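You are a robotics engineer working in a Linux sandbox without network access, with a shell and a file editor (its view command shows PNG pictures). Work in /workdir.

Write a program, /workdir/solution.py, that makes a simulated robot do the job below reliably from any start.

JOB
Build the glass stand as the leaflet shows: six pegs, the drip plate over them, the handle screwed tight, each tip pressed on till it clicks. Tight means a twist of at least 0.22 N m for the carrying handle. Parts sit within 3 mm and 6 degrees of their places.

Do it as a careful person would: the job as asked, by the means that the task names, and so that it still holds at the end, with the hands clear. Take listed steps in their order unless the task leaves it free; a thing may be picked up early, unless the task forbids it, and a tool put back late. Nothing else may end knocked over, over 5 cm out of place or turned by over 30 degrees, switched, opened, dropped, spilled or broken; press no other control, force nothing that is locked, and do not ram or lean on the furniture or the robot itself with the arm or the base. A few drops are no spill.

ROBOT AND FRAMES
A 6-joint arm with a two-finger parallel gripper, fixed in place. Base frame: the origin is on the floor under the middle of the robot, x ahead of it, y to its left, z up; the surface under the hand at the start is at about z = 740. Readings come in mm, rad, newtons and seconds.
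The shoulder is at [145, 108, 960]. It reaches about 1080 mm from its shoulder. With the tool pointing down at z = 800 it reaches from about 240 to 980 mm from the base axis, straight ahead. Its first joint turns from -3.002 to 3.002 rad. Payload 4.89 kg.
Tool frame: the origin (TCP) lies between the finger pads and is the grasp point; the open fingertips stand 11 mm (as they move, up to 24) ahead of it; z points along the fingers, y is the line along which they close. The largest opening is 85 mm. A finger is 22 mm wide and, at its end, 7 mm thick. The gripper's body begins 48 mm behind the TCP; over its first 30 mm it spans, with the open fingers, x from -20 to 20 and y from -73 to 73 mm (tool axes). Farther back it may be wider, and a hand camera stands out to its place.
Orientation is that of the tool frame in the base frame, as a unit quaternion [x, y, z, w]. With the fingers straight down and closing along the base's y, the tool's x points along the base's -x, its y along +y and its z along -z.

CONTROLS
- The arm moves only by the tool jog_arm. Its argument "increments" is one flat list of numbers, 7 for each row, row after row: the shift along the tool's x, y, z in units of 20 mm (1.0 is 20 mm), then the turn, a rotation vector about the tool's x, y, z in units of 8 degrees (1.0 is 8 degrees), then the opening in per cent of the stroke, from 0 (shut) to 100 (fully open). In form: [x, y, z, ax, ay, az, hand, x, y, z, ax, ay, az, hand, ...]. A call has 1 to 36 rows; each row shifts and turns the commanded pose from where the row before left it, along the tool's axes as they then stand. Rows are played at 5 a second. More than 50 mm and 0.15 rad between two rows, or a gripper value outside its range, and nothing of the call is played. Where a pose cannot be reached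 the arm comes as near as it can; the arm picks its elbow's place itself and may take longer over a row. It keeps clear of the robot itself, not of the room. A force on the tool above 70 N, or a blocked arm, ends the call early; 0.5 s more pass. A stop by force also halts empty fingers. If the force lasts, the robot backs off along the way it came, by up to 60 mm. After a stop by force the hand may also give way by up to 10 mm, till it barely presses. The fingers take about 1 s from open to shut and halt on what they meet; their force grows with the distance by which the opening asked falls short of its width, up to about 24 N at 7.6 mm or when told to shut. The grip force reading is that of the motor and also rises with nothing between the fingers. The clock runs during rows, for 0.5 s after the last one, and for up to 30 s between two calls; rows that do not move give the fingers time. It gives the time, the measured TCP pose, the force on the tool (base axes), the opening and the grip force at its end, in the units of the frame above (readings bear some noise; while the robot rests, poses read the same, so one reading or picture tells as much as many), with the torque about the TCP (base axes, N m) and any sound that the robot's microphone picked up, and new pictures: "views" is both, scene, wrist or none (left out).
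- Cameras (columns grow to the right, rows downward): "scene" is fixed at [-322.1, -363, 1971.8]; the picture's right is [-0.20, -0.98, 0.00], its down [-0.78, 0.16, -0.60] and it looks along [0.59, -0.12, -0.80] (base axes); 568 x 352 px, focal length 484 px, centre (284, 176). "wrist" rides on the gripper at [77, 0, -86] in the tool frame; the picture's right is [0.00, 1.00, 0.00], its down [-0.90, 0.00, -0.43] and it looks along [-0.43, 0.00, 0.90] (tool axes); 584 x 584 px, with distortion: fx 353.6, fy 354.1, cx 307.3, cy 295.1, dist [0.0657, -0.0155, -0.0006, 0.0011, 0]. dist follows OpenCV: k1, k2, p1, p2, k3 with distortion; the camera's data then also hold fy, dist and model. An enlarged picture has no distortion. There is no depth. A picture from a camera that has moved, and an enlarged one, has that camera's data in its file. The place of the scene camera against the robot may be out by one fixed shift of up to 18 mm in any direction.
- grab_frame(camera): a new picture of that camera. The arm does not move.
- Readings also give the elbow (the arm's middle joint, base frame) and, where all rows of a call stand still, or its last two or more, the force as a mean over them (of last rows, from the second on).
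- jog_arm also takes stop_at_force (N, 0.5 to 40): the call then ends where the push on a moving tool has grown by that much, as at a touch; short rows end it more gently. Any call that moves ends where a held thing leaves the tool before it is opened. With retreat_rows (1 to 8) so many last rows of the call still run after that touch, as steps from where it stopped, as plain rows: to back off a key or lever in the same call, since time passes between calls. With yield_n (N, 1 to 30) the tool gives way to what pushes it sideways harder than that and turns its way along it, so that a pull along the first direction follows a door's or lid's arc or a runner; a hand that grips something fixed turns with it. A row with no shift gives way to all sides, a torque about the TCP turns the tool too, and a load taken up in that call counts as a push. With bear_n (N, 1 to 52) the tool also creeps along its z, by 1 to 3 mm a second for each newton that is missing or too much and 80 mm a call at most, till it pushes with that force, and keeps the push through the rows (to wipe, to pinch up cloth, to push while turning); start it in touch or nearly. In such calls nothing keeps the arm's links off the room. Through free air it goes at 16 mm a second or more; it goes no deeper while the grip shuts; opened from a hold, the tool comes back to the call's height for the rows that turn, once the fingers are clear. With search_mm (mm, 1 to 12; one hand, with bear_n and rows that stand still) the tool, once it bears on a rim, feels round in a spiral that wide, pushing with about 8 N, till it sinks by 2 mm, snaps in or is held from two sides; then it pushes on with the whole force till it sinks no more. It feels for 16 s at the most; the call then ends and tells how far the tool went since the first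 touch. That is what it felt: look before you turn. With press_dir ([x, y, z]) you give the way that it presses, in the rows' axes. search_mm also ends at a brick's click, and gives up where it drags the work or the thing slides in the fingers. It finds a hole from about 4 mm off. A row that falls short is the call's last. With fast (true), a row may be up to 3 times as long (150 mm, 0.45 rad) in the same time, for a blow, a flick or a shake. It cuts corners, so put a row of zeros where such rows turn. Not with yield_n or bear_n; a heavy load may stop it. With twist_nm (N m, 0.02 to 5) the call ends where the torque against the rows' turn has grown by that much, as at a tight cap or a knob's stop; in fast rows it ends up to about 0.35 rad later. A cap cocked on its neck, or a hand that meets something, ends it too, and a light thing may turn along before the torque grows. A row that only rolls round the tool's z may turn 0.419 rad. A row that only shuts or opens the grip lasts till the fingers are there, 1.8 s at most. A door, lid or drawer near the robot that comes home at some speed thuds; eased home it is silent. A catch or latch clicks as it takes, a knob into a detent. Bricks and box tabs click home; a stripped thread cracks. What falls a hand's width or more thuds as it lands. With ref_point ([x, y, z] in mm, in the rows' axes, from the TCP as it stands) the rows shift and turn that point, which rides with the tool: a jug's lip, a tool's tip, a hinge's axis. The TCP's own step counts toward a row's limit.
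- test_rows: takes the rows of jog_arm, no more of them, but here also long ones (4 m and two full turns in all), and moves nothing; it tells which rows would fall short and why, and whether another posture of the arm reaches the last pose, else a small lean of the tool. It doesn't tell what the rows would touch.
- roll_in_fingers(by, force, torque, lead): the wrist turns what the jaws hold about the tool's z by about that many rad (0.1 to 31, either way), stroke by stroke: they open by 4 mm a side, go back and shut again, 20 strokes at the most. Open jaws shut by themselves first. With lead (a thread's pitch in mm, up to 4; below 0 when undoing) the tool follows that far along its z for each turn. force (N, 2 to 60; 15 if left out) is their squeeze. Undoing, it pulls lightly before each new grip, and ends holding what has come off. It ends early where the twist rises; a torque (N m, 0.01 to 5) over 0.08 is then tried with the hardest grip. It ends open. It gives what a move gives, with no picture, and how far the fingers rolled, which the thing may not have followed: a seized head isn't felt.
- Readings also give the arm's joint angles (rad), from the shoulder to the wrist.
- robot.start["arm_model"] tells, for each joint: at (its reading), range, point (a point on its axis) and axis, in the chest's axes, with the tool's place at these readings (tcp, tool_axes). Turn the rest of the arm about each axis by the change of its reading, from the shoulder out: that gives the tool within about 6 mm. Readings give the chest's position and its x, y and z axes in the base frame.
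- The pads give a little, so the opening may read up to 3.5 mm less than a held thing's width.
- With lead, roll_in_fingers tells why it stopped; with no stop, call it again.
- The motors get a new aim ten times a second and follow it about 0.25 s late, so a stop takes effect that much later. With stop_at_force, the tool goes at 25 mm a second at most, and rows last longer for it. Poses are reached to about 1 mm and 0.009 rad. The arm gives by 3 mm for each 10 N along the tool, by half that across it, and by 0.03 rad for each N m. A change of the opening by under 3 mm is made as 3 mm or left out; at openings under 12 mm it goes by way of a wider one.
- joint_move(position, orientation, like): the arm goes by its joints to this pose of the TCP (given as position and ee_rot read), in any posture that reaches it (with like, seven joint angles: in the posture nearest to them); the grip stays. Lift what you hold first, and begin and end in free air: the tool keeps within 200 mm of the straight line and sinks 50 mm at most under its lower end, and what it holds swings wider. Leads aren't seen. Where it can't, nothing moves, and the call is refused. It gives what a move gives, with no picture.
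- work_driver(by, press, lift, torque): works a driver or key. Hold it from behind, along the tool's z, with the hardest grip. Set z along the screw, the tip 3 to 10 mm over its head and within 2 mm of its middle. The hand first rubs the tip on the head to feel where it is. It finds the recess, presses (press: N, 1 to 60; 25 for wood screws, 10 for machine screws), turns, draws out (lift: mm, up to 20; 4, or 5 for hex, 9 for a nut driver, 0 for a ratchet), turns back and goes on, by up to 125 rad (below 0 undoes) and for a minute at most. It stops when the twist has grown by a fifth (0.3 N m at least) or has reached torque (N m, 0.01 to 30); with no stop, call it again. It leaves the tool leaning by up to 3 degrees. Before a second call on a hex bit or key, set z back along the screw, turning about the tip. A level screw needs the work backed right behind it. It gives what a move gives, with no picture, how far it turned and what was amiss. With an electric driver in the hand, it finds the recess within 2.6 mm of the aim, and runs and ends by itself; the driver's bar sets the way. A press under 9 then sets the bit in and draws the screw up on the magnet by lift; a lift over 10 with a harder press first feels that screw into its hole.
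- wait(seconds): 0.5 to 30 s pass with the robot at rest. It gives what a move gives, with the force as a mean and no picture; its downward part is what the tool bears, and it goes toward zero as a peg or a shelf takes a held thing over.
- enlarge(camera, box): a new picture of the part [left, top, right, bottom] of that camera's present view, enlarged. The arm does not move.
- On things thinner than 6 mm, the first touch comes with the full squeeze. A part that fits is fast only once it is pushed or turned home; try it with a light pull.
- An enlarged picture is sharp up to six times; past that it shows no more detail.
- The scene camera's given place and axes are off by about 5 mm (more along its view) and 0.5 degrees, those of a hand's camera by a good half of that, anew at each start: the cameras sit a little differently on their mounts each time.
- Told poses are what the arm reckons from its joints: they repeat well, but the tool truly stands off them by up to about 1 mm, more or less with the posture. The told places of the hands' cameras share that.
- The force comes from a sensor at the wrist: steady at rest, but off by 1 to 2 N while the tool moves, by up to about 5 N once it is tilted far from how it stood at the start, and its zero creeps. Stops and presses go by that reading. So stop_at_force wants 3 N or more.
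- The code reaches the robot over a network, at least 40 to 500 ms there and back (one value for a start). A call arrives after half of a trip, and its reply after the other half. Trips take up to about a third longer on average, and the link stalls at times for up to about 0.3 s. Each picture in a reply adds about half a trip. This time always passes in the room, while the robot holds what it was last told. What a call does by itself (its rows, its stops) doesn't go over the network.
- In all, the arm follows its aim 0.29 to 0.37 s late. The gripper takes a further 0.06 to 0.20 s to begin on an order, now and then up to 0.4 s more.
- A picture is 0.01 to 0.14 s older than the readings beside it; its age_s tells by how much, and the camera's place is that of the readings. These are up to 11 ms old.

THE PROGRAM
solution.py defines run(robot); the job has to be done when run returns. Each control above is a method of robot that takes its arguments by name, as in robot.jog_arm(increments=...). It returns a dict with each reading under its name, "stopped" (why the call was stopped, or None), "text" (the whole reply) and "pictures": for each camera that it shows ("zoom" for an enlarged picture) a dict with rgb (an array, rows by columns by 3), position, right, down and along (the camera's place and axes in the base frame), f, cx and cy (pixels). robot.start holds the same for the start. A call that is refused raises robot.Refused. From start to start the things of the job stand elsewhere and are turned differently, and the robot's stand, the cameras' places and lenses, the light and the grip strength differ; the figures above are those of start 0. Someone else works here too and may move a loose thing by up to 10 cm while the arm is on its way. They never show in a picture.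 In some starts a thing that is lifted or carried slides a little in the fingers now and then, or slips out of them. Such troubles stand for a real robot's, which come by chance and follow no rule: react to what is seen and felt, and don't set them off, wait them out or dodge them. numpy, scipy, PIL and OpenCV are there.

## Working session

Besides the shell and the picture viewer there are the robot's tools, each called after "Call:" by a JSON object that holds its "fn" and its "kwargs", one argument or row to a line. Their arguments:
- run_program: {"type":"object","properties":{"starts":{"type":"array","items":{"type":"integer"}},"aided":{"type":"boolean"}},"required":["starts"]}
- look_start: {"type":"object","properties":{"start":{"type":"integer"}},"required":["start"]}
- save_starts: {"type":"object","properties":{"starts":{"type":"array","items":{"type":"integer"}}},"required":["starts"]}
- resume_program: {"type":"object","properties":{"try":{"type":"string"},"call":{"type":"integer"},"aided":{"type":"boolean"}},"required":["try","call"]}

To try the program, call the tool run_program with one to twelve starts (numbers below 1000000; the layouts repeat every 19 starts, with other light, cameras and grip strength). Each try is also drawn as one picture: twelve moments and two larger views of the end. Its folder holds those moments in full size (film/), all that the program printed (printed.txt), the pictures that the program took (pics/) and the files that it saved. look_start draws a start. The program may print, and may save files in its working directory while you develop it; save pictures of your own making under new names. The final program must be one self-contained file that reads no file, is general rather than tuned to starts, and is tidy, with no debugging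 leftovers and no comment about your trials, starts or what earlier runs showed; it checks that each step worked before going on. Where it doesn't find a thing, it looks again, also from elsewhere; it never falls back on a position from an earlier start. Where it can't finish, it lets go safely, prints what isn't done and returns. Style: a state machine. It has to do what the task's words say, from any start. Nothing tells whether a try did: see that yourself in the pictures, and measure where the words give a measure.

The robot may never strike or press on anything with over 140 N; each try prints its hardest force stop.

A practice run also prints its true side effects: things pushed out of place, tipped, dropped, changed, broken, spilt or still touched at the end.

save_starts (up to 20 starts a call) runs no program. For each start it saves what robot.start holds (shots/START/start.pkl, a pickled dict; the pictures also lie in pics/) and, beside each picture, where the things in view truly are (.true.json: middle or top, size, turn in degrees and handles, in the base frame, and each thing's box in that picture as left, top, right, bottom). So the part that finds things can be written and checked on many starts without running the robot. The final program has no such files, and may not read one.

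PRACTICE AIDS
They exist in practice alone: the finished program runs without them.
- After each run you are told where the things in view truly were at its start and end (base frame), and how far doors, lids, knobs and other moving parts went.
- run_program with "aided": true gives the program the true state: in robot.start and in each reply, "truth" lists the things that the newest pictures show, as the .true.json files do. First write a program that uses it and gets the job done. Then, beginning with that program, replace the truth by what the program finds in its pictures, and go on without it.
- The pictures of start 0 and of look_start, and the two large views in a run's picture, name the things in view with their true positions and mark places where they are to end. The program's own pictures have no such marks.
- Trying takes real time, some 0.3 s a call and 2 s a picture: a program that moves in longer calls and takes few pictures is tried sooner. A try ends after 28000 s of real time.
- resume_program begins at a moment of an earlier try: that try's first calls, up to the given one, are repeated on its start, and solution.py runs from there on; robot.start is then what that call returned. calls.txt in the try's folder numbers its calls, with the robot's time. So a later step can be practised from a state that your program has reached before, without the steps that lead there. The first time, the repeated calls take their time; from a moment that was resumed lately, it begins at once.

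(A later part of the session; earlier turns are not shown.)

View /workdir/runs/012_start21/film.png

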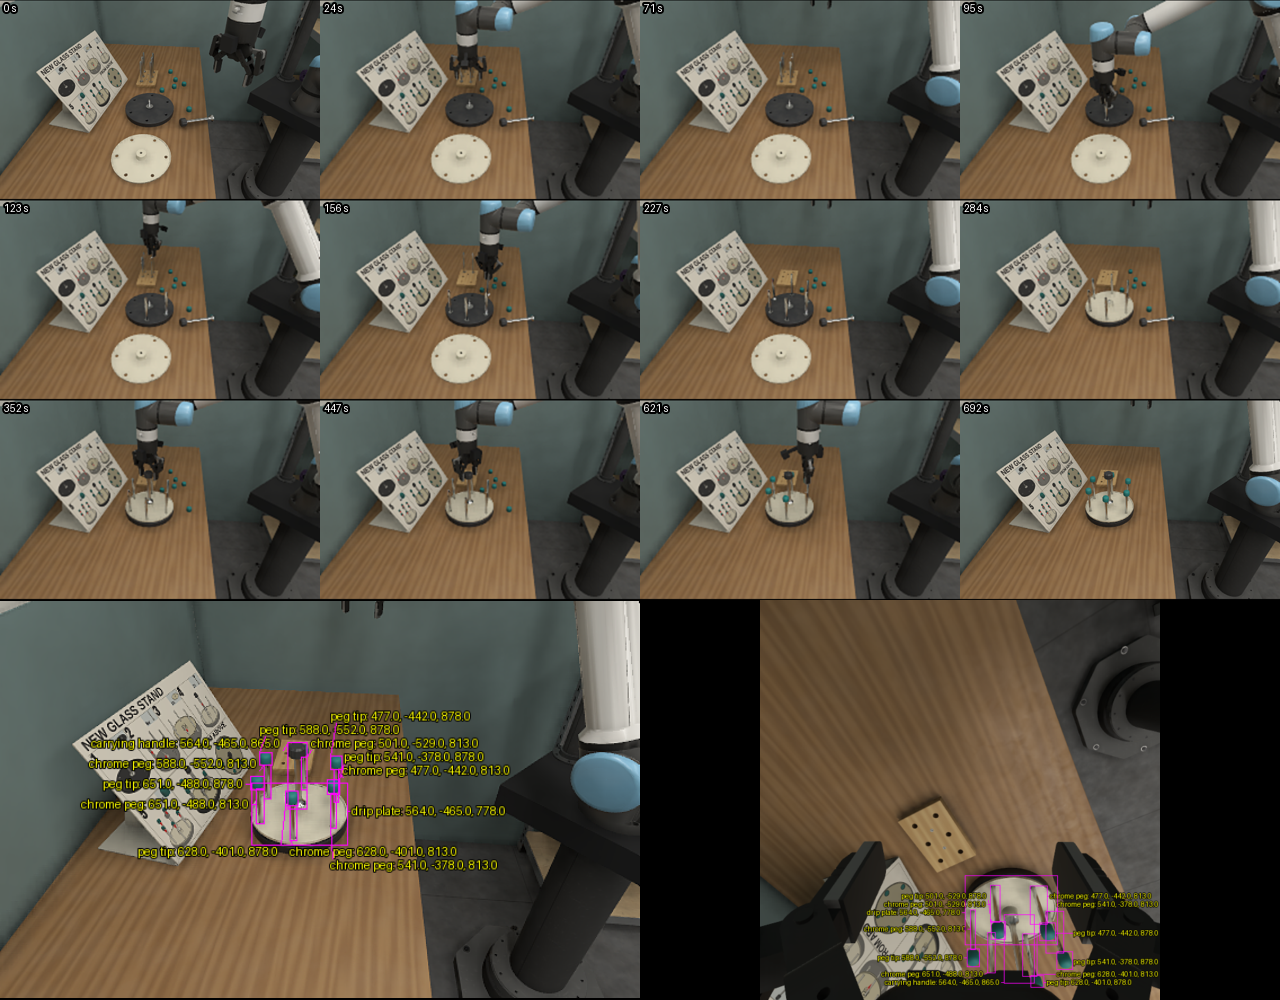

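```bash
cd /workdir && wc -l src/*.py && cat build.sh
```

```text
  126 src/a_head.py
  262 src/b_view.py
  193 src/c_hand.py
  180 src/e_survey.py
  213 src/f_plan.py
  385 src/g_job.py
   64 src/z_dev.py
 1423 total
#!/bin/bash
cd /workdir
if [ "$1" = final ]; then cat src/[a-y]_*.py > solution.py; else cat src/[a-z]_*.py > solution.py; fi
python3 -m py_compile solution.py && wc -l solution.py
```

```bash
cd /workdir && cat src/a_head.py src/b_view.py
```

```text
"""Builds the glass stand: six pegs, the drip plate, the handle, six tips.

Lengths are in mm, angles in rad, and places in the robot's base frame.
"""
import copy
import math
from dataclasses import dataclass
from enum import Enum

import cv2
import numpy as np
from scipy import ndimage
from scipy.optimize import least_squares
from scipy.spatial.distance import cdist
from scipy.spatial.transform import Rotation

UP = np.array([0.0, 0.0, 1.0])
SIXTH = math.pi / 3
NOMINAL_TABLE = 740.0

# The kit.
BASE_RADIUS, BASE_HEIGHT, HOLE_CIRCLE, STUD_HEIGHT = 110.0, 22.0, 90.0, 62.0
PEG_LENGTH, PEG_FOOT, PEG_SPIGOT, PEG_COLLAR, PEG_RADIUS = 137.0, 5.0, 17.0, 21.0, 5.0
PEG_TOP = PEG_FOOT + PEG_LENGTH
PLATE_RADIUS, PLATE_FLOOR, PLATE_HEIGHT, PLATE_SEAT, HUB_RADIUS = 108.0, 4.0, 24.0, 26.0, 18.0
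HANDLE_LENGTH, KNOB_MIDDLE, KNOB_RADIUS, SHAFT_RADIUS = 151.0, 138.0, 18.0, 7.0
HANDLE_SEAT, THREAD_LENGTH = PLATE_SEAT + PLATE_HEIGHT, 5.0
TIP_RADIUS, TIP_HEIGHT, TIP_SEAT = 12.5, 21.0, 127.5
LEAFLET_WIDTH, LEAFLET_DEPTH, LEAFLET_HEIGHT = 420.0, 193.0, 265.0


class Trouble(Exception):
    """A step did not go as it should."""


# ---------------------------------------------------------------- geometry

def heading(angle):
    return np.array([math.cos(angle), math.sin(angle), 0.0])


def bearing(vector):
    return math.atan2(vector[1], vector[0])


def wrap(angle, period=2 * math.pi):
    return (angle + period / 2) % period - period / 2


def at_height(point, z):
    return np.array([point[0], point[1], z], float)


def apart(a, b):
    """The horizontal distance between two places."""
    return math.hypot(a[0] - b[0], a[1] - b[1])


def unit(vector):
    return np.asarray(vector, float) / np.linalg.norm(vector)


def turn(vector):
    return Rotation.from_rotvec(np.array(vector, float)).as_matrix()


def turn_of(matrix):
    return Rotation.from_matrix(matrix).as_rotvec()


@dataclass
class Pose:
    """A frame: its origin p and its axes, the columns of R."""
    p: np.ndarray
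    R: np.ndarray

    @staticmethod
    def upright(point, yaw=0.0):
        return Pose(np.array(point, float), turn(UP * yaw))

    @staticmethod
    def along(point, axis):
        """A frame whose z is the given axis and whose y is level."""
        z = unit(axis)
        y = np.cross(UP, z)
        y = unit(y) if np.linalg.norm(y) > 1e-6 else np.array([0.0, 1.0, 0.0])
        return Pose(np.array(point, float), np.column_stack([np.cross(y, z), y, z]))

    @property
    def axis(self):
        return self.R[:, 2]

    @property
    def lean(self):
        return math.acos(np.clip(self.R[2, 2], -1, 1))

    def at(self, height):
        return self.p + self.axis * height

    def apply(self, points):
        return np.asarray(points, float) @ self.R.T + self.p

    def inverse(self):
        return Pose(-self.p @ self.R, self.R.T)

    def __matmul__(self, other):
        return Pose(self.apply(other.p), self.R @ other.R)

    def nudged(self, change, pivot=(0, 0, 0)):
        """Shifted by change[:3] and turned about a pivot by change[3:], in its own axes."""
        spin = turn(change[3:])
        return self @ Pose(change[:3] + pivot - spin @ pivot, spin)


def ring(radius, height, centre=(0, 0), count=36):
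    angles = np.linspace(0, 2 * math.pi, count, endpoint=False)
    return np.column_stack([centre[0] + radius * np.cos(angles),
                            centre[1] + radius * np.sin(angles), np.full(count, float(height))])


def lathe(*profile, count=36):
    """The points of a round body from its (radius, height) profile."""
    return np.vstack([ring(radius, height, count=count) for radius, height in profile])


HOLES = ring(HOLE_CIRCLE, 0, count=6)


# ---------------------------------------------------------------- pictures

class View:
    """A picture with its camera, and maps of what its pixels look like."""

    def __init__(self, picture, mount=None, hidden=()):
        axes = np.array([picture["right"], picture["down"], picture["along"]], float).T
        u, _, vt = np.linalg.svd(axes)
        self.told = Pose(np.array(picture["position"], float), u @ vt)
        self.remount(np.zeros(6) if mount is None else mount)
        self.focal = np.array([picture["f"], picture.get("fy", picture["f"])], float)
        self.centre = np.array([picture["cx"], picture["cy"]], float) - 0.5
        self.dist = np.array(picture.get("dist", np.zeros(5)), float)

        rgb = cv2.GaussianBlur(np.asarray(picture["rgb"], np.float32), (0, 0), 0.7) + 6
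        red, green, blue = np.moveaxis(rgb, 2, 0)
        self.free = np.ones(red.shape, np.uint8)
        for body in hidden:
            self.hide(body)
        warm, cool, light = np.log(red / blue), np.log(green / red), rgb.mean(2)
        wood = (warm > 0.4) & (cool > -0.55) & (light > 45) & (self.free > 0)
        if wood.sum() < 2000:
            wood = (warm >= np.percentile(warm, 99))
        light = light / np.median(light[wood])
        pale = np.median(warm[wood]) - warm
        cool = cool - np.median(cool[wood])
        foreign = np.clip((pale - 0.22) / 0.25, 0, 1)
        teal = np.clip((cool - 0.62) / 0.3, 0, 1)
        self.maps = {
            "light": light,
            "pale": pale * np.minimum(light, 1),
            "green": (green - red) / np.median(red[wood] - green[wood] + 8),
            "foreign": foreign,
            "teal": teal,
            "dark": foreign * (1 - teal) * np.clip((1.0 - light) / 0.2, 0, 1),
            "white": foreign * np.clip((light - 1.15) / 0.2, 0, 1),
            "grey": foreign * (1 - teal),
        }

    def copy(self):
        """The same view with a mask of its own."""
        twin = copy.copy(self)
        twin.free = self.free.copy()
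        return twin

    def remount(self, mount):
        self.mount = mount
        self.camera = self.told.nudged(mount)

    def hide(self, body):
        """Marks the pixels that a convex body covers as unusable."""
        local = self.camera.inverse().apply(body)
        local[:, 2] = np.maximum(local[:, 2], 5)
        pixels = local[:, :2] / local[:, 2:] * self.focal + self.centre
        cv2.fillConvexPoly(self.free, cv2.convexHull(np.rint(pixels).astype(np.int32)), 0)

    def project(self, points):
        local = (np.asarray(points, float) - self.camera.p) @ self.camera.R
        depth = np.maximum(local[..., 2], 1e-3)
        x, y = local[..., 0] / depth, local[..., 1] / depth
        k1, k2, p1, p2, k3 = self.dist
        r2 = np.minimum(x * x + y * y, 2.0)
        gain = 1 + r2 * (k1 + r2 * (k2 + r2 * k3))
        return np.stack([x * gain + 2 * p1 * x * y + p2 * (r2 + 2 * x * x),
                         y * gain + p1 * (r2 + 2 * y * y) + 2 * p2 * x * y], -1) * self.focal + self.centre

    def read(self, name, pixels):
        """A map's values at these pixels, and which of them can be seen."""
        where = [np.clip(pixels[..., 1], -9, 9999), np.clip(pixels[..., 0], -9, 9999)]
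        return (ndimage.map_coordinates(self.maps[name], where, order=1, mode="nearest"),
                ndimage.map_coordinates(self.free, where, order=0, mode="constant") > 0)

    def sample(self, name, points):
        return self.read(name, self.project(points))


def share(views, name, points, otherwise=math.nan):
    """The mean of a map over those of the points that are seen, unless few of them are."""
    values, seen = (np.concatenate(part) for part in zip(*(view.sample(name, points) for view in views)))
    return float(values[seen].mean()) if seen.sum() >= 0.3 * len(points) else otherwise


@dataclass
class Piece:
    """A convex piece of a part, or a mark on it, and the maps that show its outline.

    sense says whether they fall (+1), rise (-1) or merely change (0) on the way out.
    """
    points: np.ndarray
    feature: str
    sense: int
    count: int = 32
    solid: bool = True


def mark(points, feature, sense, count):
    return Piece(points, feature, sense, count, solid=False)


def outline(view, pose, pieces):
    """For each piece, points on its visible outline: in the part's frame, in the picture, and their normals."""
    hulls = []
    for piece in pieces:
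        pixels = view.project(pose.apply(piece.points)).astype(np.float32)
        order = cv2.convexHull(pixels, returnPoints=False).ravel()
        if len(order) >= 3:
            hulls.append((piece, pixels[order], piece.points[order]))
    for piece, pixels, points in hulls:
        sides = np.roll(pixels, -1, 0) - pixels
        lengths = np.linalg.norm(sides, axis=1) + 1e-9
        ends = np.cumsum(lengths)
        stops = (np.arange(piece.count) + 0.5) * ends[-1] / piece.count
        side = np.searchsorted(ends, stops)
        part = (1 - (ends[side] - stops) / lengths[side])[:, None]
        local = points[side] * (1 - part) + np.roll(points, -1, 0)[side] * part
        normals = sides[side, ::-1] * [1, -1] / lengths[side, None]
        spots = view.project(pose.apply(local))
        bare = np.ones(piece.count, bool)
        for other, cover, _ in hulls:
            if other is not piece and other.solid and piece.solid:
                bare &= [cv2.pointPolygonTest(cover, tuple(spot), True) < -1.5 for spot in spots]
        yield piece, local[bare], spots[bare], normals[bare]


def find_edges(view, piece, spots, normals, span):
    """Along each normal: the offset of the best edge within span pixels, its strength, and whether it is seen."""
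    offsets = np.arange(-span - 1.5, span + 1.51, 0.5)
    pixels = spots[:, None] + offsets[None, :, None] * normals[:, None]
    slope = 0
    for name in piece.feature.split("+"):
        values, seen = view.read(name, pixels)
        fall = (values[:, :-4] - values[:, 4:]) / 2
        slope = slope + (fall * piece.sense if piece.sense else np.abs(fall))
    offsets = offsets[2:-2]
    best = 1 + np.argmax((slope * np.exp(-0.5 * (offsets / (1.2 * span)) ** 2))[:, 1:-1], axis=1)
    before, peak, after = (slope[np.arange(len(best)), best + k] for k in (-1, 0, 1))
    shift = 0.25 * (before - after) / np.minimum(before - 2 * peak + after, -1e-6)
    return offsets[best] + np.clip(shift, -0.5, 0.5), peak, seen.all(axis=1)


def fit_part(views, pieces, guess, doubt, pivot=0.0, spans=(8, 5, 3, 2), mount_doubt=(0,) * 6):
    """Lays a part's outline on the edges in the views.

    doubt says how far the guess may be off along and about each of its own axes; it turns about the
    point at height pivot. With mount_doubt the camera's seat on the hand is fitted too and left in the views.
    Returns the pose and the share of the outline in view that lies on edges.
    """
    doubt = np.array([*doubt, *mount_doubt], float)
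    loose = doubt > 0

    def posed(x):
        change = np.zeros(12)
        change[loose] = x * doubt[loose]
        if loose[6:].any():
            for view in views:
                view.remount(change[6:])
        return guess.nudged(change[:6], UP * pivot)

    def misses(x, edges):
        pose = posed(x)
        return np.concatenate([((view.project(pose.apply(local)) - marks) * normals).sum(1)
                               for view, local, marks, normals, _ in edges])

    x = np.zeros(loose.sum())
    for span in spans:
        edges = []
        for view in views:
            found = []
            for piece, local, spots, normals in outline(view, posed(x), pieces):
                offset, strength, seen = find_edges(view, piece, spots, normals, span)
                found.append([a[seen] for a in (local, spots + offset[:, None] * normals, normals, strength)])
            if found:
                edges.append((view, *(np.concatenate(column) for column in zip(*found))))
        if sum(len(edge[1]) for edge in edges) < 12:
            return guess, 0.0
        weight = np.clip(np.concatenate([edge[4] for edge in edges]) / 0.06, 0, 1)
        scale = max(0.6, span / 4)

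        def cost(x):
            miss = misses(x, edges) / scale
            return np.concatenate([weight * miss / (1 + miss ** 2) ** 0.4, x])

        x = least_squares(cost, x, max_nfev=15).x
    return posed(x), float(np.mean((np.abs(misses(x, edges)) < 1.2) & (weight > 0.4)))


BASE_SHAPE = [Piece(lathe((BASE_RADIUS - 0.3, 0), (BASE_RADIUS - 0.3, BASE_HEIGHT - 1), count=120), "pale", 1, 100),
              mark(ring(16.1, PLATE_SEAT), "light", 1, 40)] + [
    mark(ring(5.6, BASE_HEIGHT - 2, hole), "light", -1, 16) for hole in HOLES]
PLATE_SHAPE = [Piece(lathe((PLATE_RADIUS - 1, 0), (PLATE_RADIUS, 8), count=120), "pale+light", 1, 60),
               mark(ring(4.3, PLATE_HEIGHT), "light", -1, 20)] + [
    mark(ring(5.9, PLATE_FLOOR, hole), "light", -1, 20) for hole in HOLES]
PEG_SHAPE = [Piece(lathe((8.9, PEG_SPIGOT), (8.9, PEG_COLLAR)), "pale+light", 0, 36),
             Piece(lathe((4.9, PEG_COLLAR), (4.9, PEG_LENGTH - 8), (2.8, PEG_LENGTH)), "pale+light", 0, 36),
             mark(ring(2.9, PEG_LENGTH), "pale+light", 1, 24)]
HANDLE_SHAPE = [Piece(lathe((16, 0), (16, 4), (SHAFT_RADIUS, 14)), "pale+light", 0, 32),
                Piece(lathe((5.8, 20), (5.8, 128)), "pale+light", 0, 40),
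                Piece(lathe((15.5, 128), (KNOB_RADIUS, 130.5), (KNOB_RADIUS, 148.5), (15.5, HANDLE_LENGTH)),
                      "pale+light", 0, 48)]
TIP_SHAPE = [Piece(lathe((10.4, 0), (12.3, 2), (12.3, 13.3), (11.7, 16.4), (9.9, 19), (7.3, 20.8), (4.2, 21.4)),
                   "green+light", 0, 48)]


def rod_balls(radius, low, high):
    """Balls (x, y, z, radius) that fill an upright rod."""
    heights = np.linspace(low + radius, high - radius, max(1, round((high - low) / radius / 1.5)))
    return np.array([(0, 0, z, radius) for z in heights], float)


def disc_balls(radius, low, high):
    """Balls that fill a level disc."""
    size = (high - low) / 2
    pitch = max(1.3 * size, 9)
    circles = np.linspace(0, radius - size, 1 + math.ceil((radius - size) / pitch))
    middles = np.vstack([ring(r, low + size, count=1 + int(2 * math.pi * r / pitch)) for r in circles])
    return np.column_stack([middles, np.full(len(middles), size)])


def moved(balls, pose):
    return np.column_stack([pose.apply(balls[:, :3]), balls[:, 3]])


@dataclass(eq=False)
class Kind:
    """A kind of part. Its frame has z along its axis and the origin at its foot."""
    name: str
    length: float
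    radius: float
    shape: list
    least_fit: float
    balls: np.ndarray


BASE = Kind("base", BASE_HEIGHT, BASE_RADIUS, BASE_SHAPE, 0.5,
            np.vstack([disc_balls(BASE_RADIUS, 0, BASE_HEIGHT), rod_balls(4, BASE_HEIGHT, STUD_HEIGHT)]))
PEG = Kind("peg", PEG_LENGTH, 9, PEG_SHAPE, 0.52,
           np.vstack([rod_balls(PEG_RADIUS, 0, PEG_LENGTH), disc_balls(9, PEG_SPIGOT - 1, PEG_COLLAR + 1)]))
PLATE = Kind("drip plate", PLATE_HEIGHT, PLATE_RADIUS, PLATE_SHAPE, 0.5,
             np.vstack([disc_balls(PLATE_RADIUS, 0, 8), disc_balls(HUB_RADIUS, 8, PLATE_HEIGHT)]))
HANDLE = Kind("handle", HANDLE_LENGTH, 17, HANDLE_SHAPE, 0.4,
              np.vstack([disc_balls(16, 0, 8), rod_balls(SHAFT_RADIUS, 4, 130), disc_balls(19, 127, HANDLE_LENGTH)]))
TIP = Kind("tip", TIP_HEIGHT, TIP_RADIUS, TIP_SHAPE, 0.5, disc_balls(TIP_RADIUS, 0, TIP_HEIGHT))


@dataclass(eq=False)
class Thing:
    kind: Kind
    pose: Pose

    @property
    def balls(self):
        return moved(self.kind.balls, self.pose)

    @property
    def middle(self):
        return self.pose.at(self.kind.length / 2)

    @property
    def upright(self):
        return self.pose.lean < 0.5
```

```bash
cd /workdir && cat src/c_hand.py src/f_plan.py
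```

```text
# ---------------------------------------------------------------- the hand and the arm

STROKE = 85.0


def fingertip(width):
    """How far the fingertips stand ahead of the TCP at this opening."""
    return math.sqrt(57.5 ** 2 - (width / 2 - 5.5) ** 2) - 33


def box(x, y, z):
    """The middle and the half size of a box, from its three ranges."""
    low, high = np.sort(np.array([x, y, z], float), axis=1).T
    return np.array([(low + high) / 2, (high - low) / 2])


def hand_boxes(width):
    """The hand in the tool frame: the pads first, the body and the camera last."""
    tip, half = fingertip(width), width / 2
    finger = [(11, half + 8, tip - 20, tip), (12, half + 13, tip - 38, tip - 20), (14, half + 24, tip - 46, tip - 38),
              (20, min(half + 32, 73), tip - 60, tip - 46), (20, 62 + width / 7.5, -95, tip - 60)]
    return np.array([box((-x, x), (side * half, side * outer), (back, front))
                     for x, outer, back, front in finger for side in (1, -1)]
                    + [box((-20, 20), (-43, 43), (-78, -55)), box((-38, 38), (-43, 43), (-152, -76)),
                       box((-61, -38), (-25, 25), (-136, -80)), box((36, 102), (-22, 22), (-137, -71))])


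CORNERS = np.array([(x, y, z) for x in (-1, 1) for y in (-1, 1) for z in (-1, 1)], float)


def hand_cover(width):
    """The bodies that hide part of the wrist picture, in the tool frame."""
    return [middle + CORNERS * (half + [1, 0, 1]) for middle, half in hand_boxes(width)[:-3]]


@dataclass
class Stance:
    """A pose of the tool with the jaws closing level: fingers down, turned by yaw, tilted about the jaws' line.

    The hand's camera looks towards yaw. Yaw is not wrapped, so it also tells how far the wrist is wound.
    """
    p: np.ndarray
    yaw: float
    tilt: float = 0.0

    @property
    def pose(self):
        cy, sy, ct, st = math.cos(self.yaw), math.sin(self.yaw), math.cos(self.tilt), math.sin(self.tilt)
        return Pose(self.p, np.array([[-cy * ct, -sy, -cy * st], [-sy * ct, cy, -sy * st], [st, 0, -ct]]))

    def raised(self, by):
        return Stance(self.p + UP * by, self.yaw, self.tilt)

    def at_height(self, z):
        return self.raised(z - self.p[2])

    def line_to(self, goal, length, angle, eased=False):
        """The stances on the way to the goal, at most a length and an angle apart."""
        spin, swing = goal.yaw - self.yaw, goal.tilt - self.tilt
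        count = max(np.linalg.norm(goal.p - self.p) / length, math.hypot(spin, swing) / angle)
        parts = np.linspace(0, 1, 1 + max(1, math.ceil(count * (1.5 if eased else 1))))[1:]
        if eased:
            parts = parts * parts * (3 - 2 * parts)
        return [Stance(self.p + (goal.p - self.p) * t, self.yaw + spin * t, self.tilt + swing * t) for t in parts]


class Linkage:
    """The arm's joints and links, to tell what it reaches and where its wrist then is."""

    def __init__(self, start, stance):
        model = start["arm_model"]
        chest = Pose(np.array(start["chest position"], float), np.array(start["chest axes"], float).T)
        used = np.linalg.norm(model["axis"], axis=1) > 0.5
        self.rest, self.limits = np.array(model["at"])[used], np.array(model["range"])[used]
        self.points = chest.apply(np.array(model["point"])[used])
        self.axes = np.array([unit(chest.R @ axis) for axis in np.array(model["axis"])[used]])
        self.tool = chest @ Pose(np.array(model["tcp"], float), np.array(model["tool_axes"], float).T)
        self.stance = stance

    def forward(self, angles):
        spin, shift = np.tile(np.eye(3), (len(angles), 1, 1)), np.zeros((len(angles), 3))
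        points, axes = [], []
        for point, axis, change in zip(self.points, self.axes, (angles - self.rest).T):
            points.append(spin @ point + shift)
            axes.append(spin @ axis)
            spin = spin @ turn(np.outer(change, axis))
            shift = points[-1] - spin @ point
        return np.stack(points, 1), np.stack(axes, 1), spin @ self.tool.p + shift, spin @ self.tool.R

    def solve(self, stances):
        """Which of the stances are in reach, and for each the middles of balls along the forearm and the wrist."""
        places, frames = np.array([s.p for s in stances]), np.array([s.pose.R for s in stances])
        swing = np.array([wrap(bearing(s.p) - bearing(self.stance.p)) for s in stances])
        angles = np.tile(self.rest, (len(stances), 1))
        angles[:, 0] += swing
        angles[:, 5] += swing - np.array([s.yaw - self.stance.yaw for s in stances])
        for _ in range(14):
            points, axes, tcp, tool = self.forward(angles)
            miss = np.hstack([(places - tcp) / 300, turn_of(frames @ tool.transpose(0, 2, 1))])
            rates = np.concatenate([np.cross(axes, tcp[:, None] - points) / 300, axes], 2)
            step = np.linalg.solve(rates @ rates.transpose(0, 2, 1) + 1e-3 * np.eye(6), rates @ miss[..., None])[..., 0]
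            angles += step / np.maximum(1, np.abs(step).max(1, keepdims=True) / 0.35)
        free = (angles > self.limits[:, 0] + 0.1) & (angles < self.limits[:, 1] - 0.1)
        wrist = points[:, 5] + axes[:, 5] * ((points[:, 4] - points[:, 5]) * axes[:, 5]).sum(1, keepdims=True)
        chain = [points[:, 2], points[:, 3], points[:, 4], wrist, points[:, 5] - 35 * tool[:, :, 2]]
        links = np.concatenate([np.linspace(a, b, count, axis=1) for a, b, count in zip(chain, chain[1:], (8, 4, 4, 3))], 1)
        return free.all(1) & (np.abs(miss).max(1) < 0.005), links


class Arm:
    """The robot's controls, in stances."""

    def __init__(self, robot):
        self.robot = robot
        self.mount = np.zeros(6)
        self.take(robot.start)
        self.opening = min(self.width, STROKE)
        self.resume()
        self.linkage = Linkage(robot.start, self.stance)

    def take(self, reply):
        self.reply = reply
        self.tool = Pose(np.array(reply["position"], float), Rotation.from_quat(reply["ee_rot"]).as_matrix())
        self.width = reply["grip_width"]

    def resume(self):
        """Goes on from where the tool is, wherever it was sent."""
        frame, joints = self.tool.R, self.reply["joint angles"]
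        wound = joints[0] - joints[-1]
        self.aim = self.tool
        self.stance = Stance(self.tool.p, wound + wrap(math.atan2(-frame[0, 1], frame[1, 1]) - wound),
                             math.atan2(frame[2, 0], -frame[2, 2]))

    def increments(self, stances):
        rows, last = [], self.aim
        for stance in stances:
            step, last = last.inverse() @ stance.pose, stance.pose
            rows += [*step.p / 20, *turn_of(step.R) / math.radians(8), 100 * self.opening / STROKE]
        return [float(number) for number in rows]

    def play(self, stances, **options):
        """Plays a row for each stance. Returns why that was stopped, if it was."""
        for first in range(0, len(stances), 36):
            batch = stances[first:first + 36]
            self.take(self.robot.jog_arm(increments=self.increments(batch), **options))
            self.stance, self.aim = batch[-1], batch[-1].pose
            if self.reply["stopped"]:
                self.resume()
                return self.reply["stopped"]
        return None

    def can_follow(self, goals):
        stances = [s for a, b in zip([self.stance] + goals, goals) for s in a.line_to(b, 160, 0.6)]
        return "would fall short" not in self.robot.test_rows(increments=self.increments(stances[:36]))["text"][:20]

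    def move(self, *goals, pace=1.0):
        """Goes through free air, coming to rest at each goal."""
        stances = [stance for start, goal in zip((self.stance, *goals), goals)
                   for stance in start.line_to(goal, 44 * pace, 0.135, eased=True) + [goal]]
        stopped = self.play(stances)
        lag = self.aim.inverse() @ self.tool
        if stopped or np.linalg.norm(lag.p) > 8:
            self.resume()
            raise Trouble(f"the arm did not get where it was sent ({stopped or 'out of reach'})")
        self.aim = self.aim.nudged(0.3 * np.concatenate([lag.p, turn_of(lag.R)]))

    def settle(self, goal, point):
        """Goes to a stance, and corrects it till a point of the tool's frame is right above where it should be."""
        self.move(goal, pace=0.6)
        for _ in range(2):
            miss = at_height(goal.pose.apply(point) - self.tool.apply(point), 0)
            if np.linalg.norm(miss) > 0.45:
                self.play([Stance(self.stance.p + miss, goal.yaw, goal.tilt)] * 2)

    def feel(self, z, force=5, step=4):
        """Lowers the TCP to this height, or till it meets something. Returns whether it did."""
        return bool(self.play(self.stance.line_to(self.stance.at_height(z), step, 1), stop_at_force=force))

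    def bear(self, force, rows=4, **options):
        """Pushes straight down."""
        self.play([self.stance] * rows, bear_n=force, press_dir=[float(x) for x in -UP @ self.aim.R], **options)

    def set_opening(self, opening):
        self.opening = opening
        self.play([self.stance] * 2)

    def look(self, camera="wrist"):
        picture = self.robot.grab_frame(camera=camera)["pictures"][camera]
        if camera == "scene":
            return View(picture)
        return View(picture, self.mount, [self.tool.apply(body) for body in hand_cover(self.width)])


# ---------------------------------------------------------------- what is where, and how to get round it

class Bench:
    """What is known of the table and of how far the stand is built."""

    def __init__(self):
        self.table = NOMINAL_TABLE
        self.base = None
        self.leaflet = None
        self.peg_places = []
        self.loose = []
        self.free_spots = np.zeros((0, 2))
        self.fitted = {PEG: set(), PLATE: set(), HANDLE: set(), TIP: set()}

    @staticmethod
    def places(kind):
        return range(6 if kind in (PEG, TIP) else 1)

    def seat(self, kind, place):
        """The pose of a part in the finished stand."""
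        height = {PEG: PEG_FOOT, PLATE: PLATE_SEAT, HANDLE: HANDLE_SEAT, TIP: TIP_SEAT}[kind]
        return self.base @ Pose.upright(UP * height + (HOLES[place] if kind in (PEG, TIP) else 0))

    def vacant(self, kind):
        return [place for place in self.places(kind) if place not in self.fitted[kind]]

    def obstacles(self, without=None, built=()):
        """Balls that fill everything on the table but one thing; the kinds in built count as fitted."""
        things = [thing for thing in self.loose if thing is not without and (thing.kind is TIP or thing.kind not in built)]
        if self.base is not None:
            things.append(Thing(BASE, self.base))
            things += [Thing(kind, self.seat(kind, place)) for kind, done in self.fitted.items()
                       for place in (self.places(kind) if kind in built else done)]
        balls = [np.zeros((0, 4))] + [thing.balls for thing in things]
        if self.leaflet is not None:
            balls.append(leaflet_balls(self.leaflet))
        if self.peg_places:
            balls.append(holder_balls(self.peg_places, self.table))
        return np.vstack(balls)

    def travel_floor(self):
        """The height that the hand and its load keep over: above all loose things, even if they were moved."""
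        standing = any(thing.kind is HANDLE and thing.upright for thing in self.loose)
        return self.table + (HANDLE_LENGTH if standing else 2 * KNOB_RADIUS)

    def inspect(self, views):
        """Tells from the views which parts are in the stand."""
        def shows(look, kind, place, *profile):
            return share(views, look, self.seat(kind, place).apply(lathe(*profile, count=12))) > 0.5

        def has_peg(place):
            seat = self.seat(PEG, place)
            pose, quality = fit_part(views, PEG.shape, seat, (1, 1, 0, 0.01, 0.01, 0), spans=(4, 3, 2))
            return quality > 0.45 and apart(pose.p, seat.p) < 2.5

        covered = shows("white", PLATE, 0, (45, PLATE_FLOOR), (65, PLATE_FLOOR))
        self.fitted[PLATE] = {0} if covered else set()
        if not covered:
            self.fitted[PEG] = set(filter(has_peg, range(6)))
        self.fitted[HANDLE] = {0} if covered and has_knob(views, self.seat(HANDLE, 0)) else set()
        self.fitted[TIP] = {place for place in range(6) if shows("teal", TIP, place, (5, 14))}

    def chart(self, views):
        """Finds the leaflet, the loose parts and the free places on the table."""
        grid = Grid(self.base.p, 620, 2.5)
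        wood, inside = find_wood(views, grid, self.table)
        allowed = (inside > 0) & (grid.distance(self.base.p) > BASE_RADIUS + 2)
        self.loose = []
        plate = find_wheel(views, grid, self.table, PLATE) if self.vacant(PLATE) else None
        if plate is not None:
            self.loose.append(Thing(PLATE, plate))
            allowed &= grid.distance(plate.p) > PLATE_RADIUS + 2
        leaflet = find_leaflet(views, grid, self.table, allowed & ~wood, self.base.p)
        self.leaflet = self.leaflet if leaflet is None else leaflet
        for view in views:
            if self.leaflet is not None:
                view.hide(self.leaflet.reshape(-1, 3))
            for place in self.fitted[TIP]:
                view.hide(self.seat(TIP, place).apply(lathe((TIP_RADIUS + 3, -3), (TIP_RADIUS + 3, TIP_HEIGHT + 3))))
        if self.vacant(PEG):
            pegs = find_standing_pegs(views, grid, self.table, allowed)
            self.loose += pegs
            self.peg_places += [peg.pose.p for peg in pegs if all(apart(peg.pose.p, p) > 10 for p in self.peg_places)]
        if self.vacant(HANDLE):
            self.loose += find_handle(views, grid, self.table, allowed)
        self.loose += find_tips(views, grid, self.table, allowed)
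        roomy = (ndimage.distance_transform_edt(wood) * grid.cell > 45) & (inside > 90)
        roomy[np.arange(len(roomy)) % 12 > 0] = roomy[:, np.arange(len(roomy)) % 12 > 0] = False
        self.free_spots = grid.places(roomy)

    def missing(self):
        """The kinds of which fewer parts were found than the stand still needs."""
        return [kind for kind in self.fitted
                if sum(thing.kind is kind for thing in self.loose) < len(self.vacant(kind))]


def ball_gap(some, others):
    if not len(some) or not len(others):
        return math.inf
    return float((cdist(some[:, :3], others[:, :3]) - some[:, 3:] - others[:, 3]).min())


def hand_gap(tool, boxes, balls):
    near = balls[np.linalg.norm(balls[:, :3] - tool.at(-60), axis=1) < 175]
    local = tool.inverse().apply(near[:, :3])
    outside = np.linalg.norm(np.maximum(np.abs(local[:, None] - boxes[:, 0]) - boxes[:, 1], 0), axis=2)
    return float((outside - near[:, 3:]).min(initial=math.inf))


def lowest(tool, boxes):
    return float((tool.apply(boxes[:, 0])[:, 2] - boxes[:, 1] @ np.abs(tool.R[2])).min())


class Planner:
    """Picks stances and routes that keep the hand, the wrist and the load clear."""
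    LINK_RADIUS = 52

    def __init__(self, linkage, bench):
        self.linkage, self.bench = linkage, bench

    def arm_gaps(self, stances, balls):
        reached, links = self.linkage.solve(stances)
        tall = balls[balls[:, 2] > links[..., 2].min() - 100]
        gaps = [ball_gap(np.column_stack([middles, np.full(len(middles), self.LINK_RADIUS)]), tall) for middles in links]
        gaps = np.minimum(gaps, links[..., 2].min(1) - self.LINK_RADIUS - self.bench.table)
        return np.where(reached, gaps, -math.inf)

    def rank(self, options, width, balls, yaw=None):
        """Of (stance, drawback) pairs, the stances that the hand can come straight down to, the best first."""
        if not options:
            return []
        boxes, scored = hand_boxes(width), []
        for (stance, drawback), gap in zip(options, self.arm_gaps([stance for stance, _ in options], balls)):
            gap = min(gap, 16, lowest(stance.pose, boxes[4:]) - self.bench.table)
            for lift in range(0, 200, 20):
                if gap > 2:
                    gap = min(gap, hand_gap(stance.raised(lift).pose, boxes, balls))
            if gap > 2:
                scored.append((gap - drawback - (0 if yaw is None else 1.5 * abs(stance.yaw - yaw)), stance))
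        return [stance for _, stance in sorted(scored, key=lambda entry: -entry[0])]

    def route(self, start, goal, width, load):
        """The lowest way up, across and down to the goal that is clear, or None. The load is in the tool frame."""
        boxes, balls, floor = hand_boxes(width), self.bench.obstacles(), self.bench.travel_floor()

        def clear(tool):
            carried = moved(load, tool)
            bottom = min(lowest(tool, boxes), (carried[:, 2] - carried[:, 3]).min(initial=math.inf))
            high = balls[balls[:, 2] + balls[:, 3] > bottom - 13]
            return bottom > floor + 12 and min(hand_gap(tool, boxes, high), ball_gap(carried, high)) > 12

        for z in np.arange(max(start.p[2], goal.p[2]), self.bench.table + 520, 15):
            first, last = start.at_height(z), goal.at_height(z)
            line = [first] + first.line_to(last, 15, 0.12)
            if all(clear(stance.pose) for stance in line) and self.arm_gaps(line, balls).min() > 10:
                return [first, last, goal]
        return None


def yaws_at(place, step=math.pi / 12, first=0.0):
    """Yaws a step apart, over all that the wrist may be wound to above a place."""
    middle = first + step * round((bearing(place) - first) / step)
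    return [middle + step * k for k in range(-math.ceil(3.6 / step), 1 + math.ceil(3.6 / step))]


@dataclass
class Grip:
    """How a part is taken: where on its axis, how deep on the pads, and with what widths of the jaws."""
    height: float
    depth: float
    width: float
    opening: float
    hover: float

    def stance(self, pose, yaw, tilt, floor):
        """The stance for this grip, raised as far as the fingertips need to stay above the floor."""
        stance = Stance(pose.at(self.height) - self.depth * Stance(UP, yaw, tilt).pose.axis, yaw, tilt)
        return stance.raised(max(0.0, floor + 2.5 - lowest(stance.pose, hand_boxes(self.width)[:2])))


UPRIGHT_GRIPS = {PEG: Grip(123, 0, 10, 28, 45), PLATE: Grip(15, 15, 36, 60, 130),
                 HANDLE: Grip(KNOB_MIDDLE, 7, 36, 60, 55), TIP: Grip(9, 18, 25, 44, 50)}


def grasps(thing, table):
    """The ways to take a thing, as (grip, stance, drawback)."""
    kind, pose = thing.kind, thing.pose
    if kind is PLATE:
        grip = UPRIGHT_GRIPS[kind]
        return [(grip, grip.stance(pose, yaw, 0, pose.p[2] + PLATE_FLOOR), 0)
                for yaw in yaws_at(pose.p, SIXTH, bearing(pose.R[:, 0]) + SIXTH / 2)]
    if thing.upright:
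        grip = UPRIGHT_GRIPS[kind]
        return [(grip, grip.stance(pose, yaw, tilt, pose.p[2]), 25 * abs(tilt))
                for tilt in ((0, 0.2, -0.2, 0.4, -0.4) if kind is TIP else (0,)) for yaw in yaws_at(pose.p)]
    ways = []
    for height in (85, 72, 98, 110, 60):
        grip = Grip(height, 14, 14, 38, 110)
        for side in (1, -1):
            for slant in (0.52, 0.35, 0.7, 0):
                drawback = abs(height - 90) / 8 + 10 * abs(slant - 0.55) + 4 * (side < 0) + 30 * (slant == 0)
                ways += [(grip, grip.stance(pose, yaw, side * slant, table), drawback)
                         for yaw in yaws_at(pose.p, 2 * math.pi, bearing(side * pose.axis))]
    return ways


def placing(hold, foot, yaw, tilt=None):
    """The stance that puts a held part's foot at a place, upright unless a tilt is given."""
    if tilt is None:
        tilt = math.atan2(hold.axis[0], -hold.axis[2])
    return Stance(foot - Stance(UP, yaw, tilt).pose.R @ hold.p, yaw, tilt)
```

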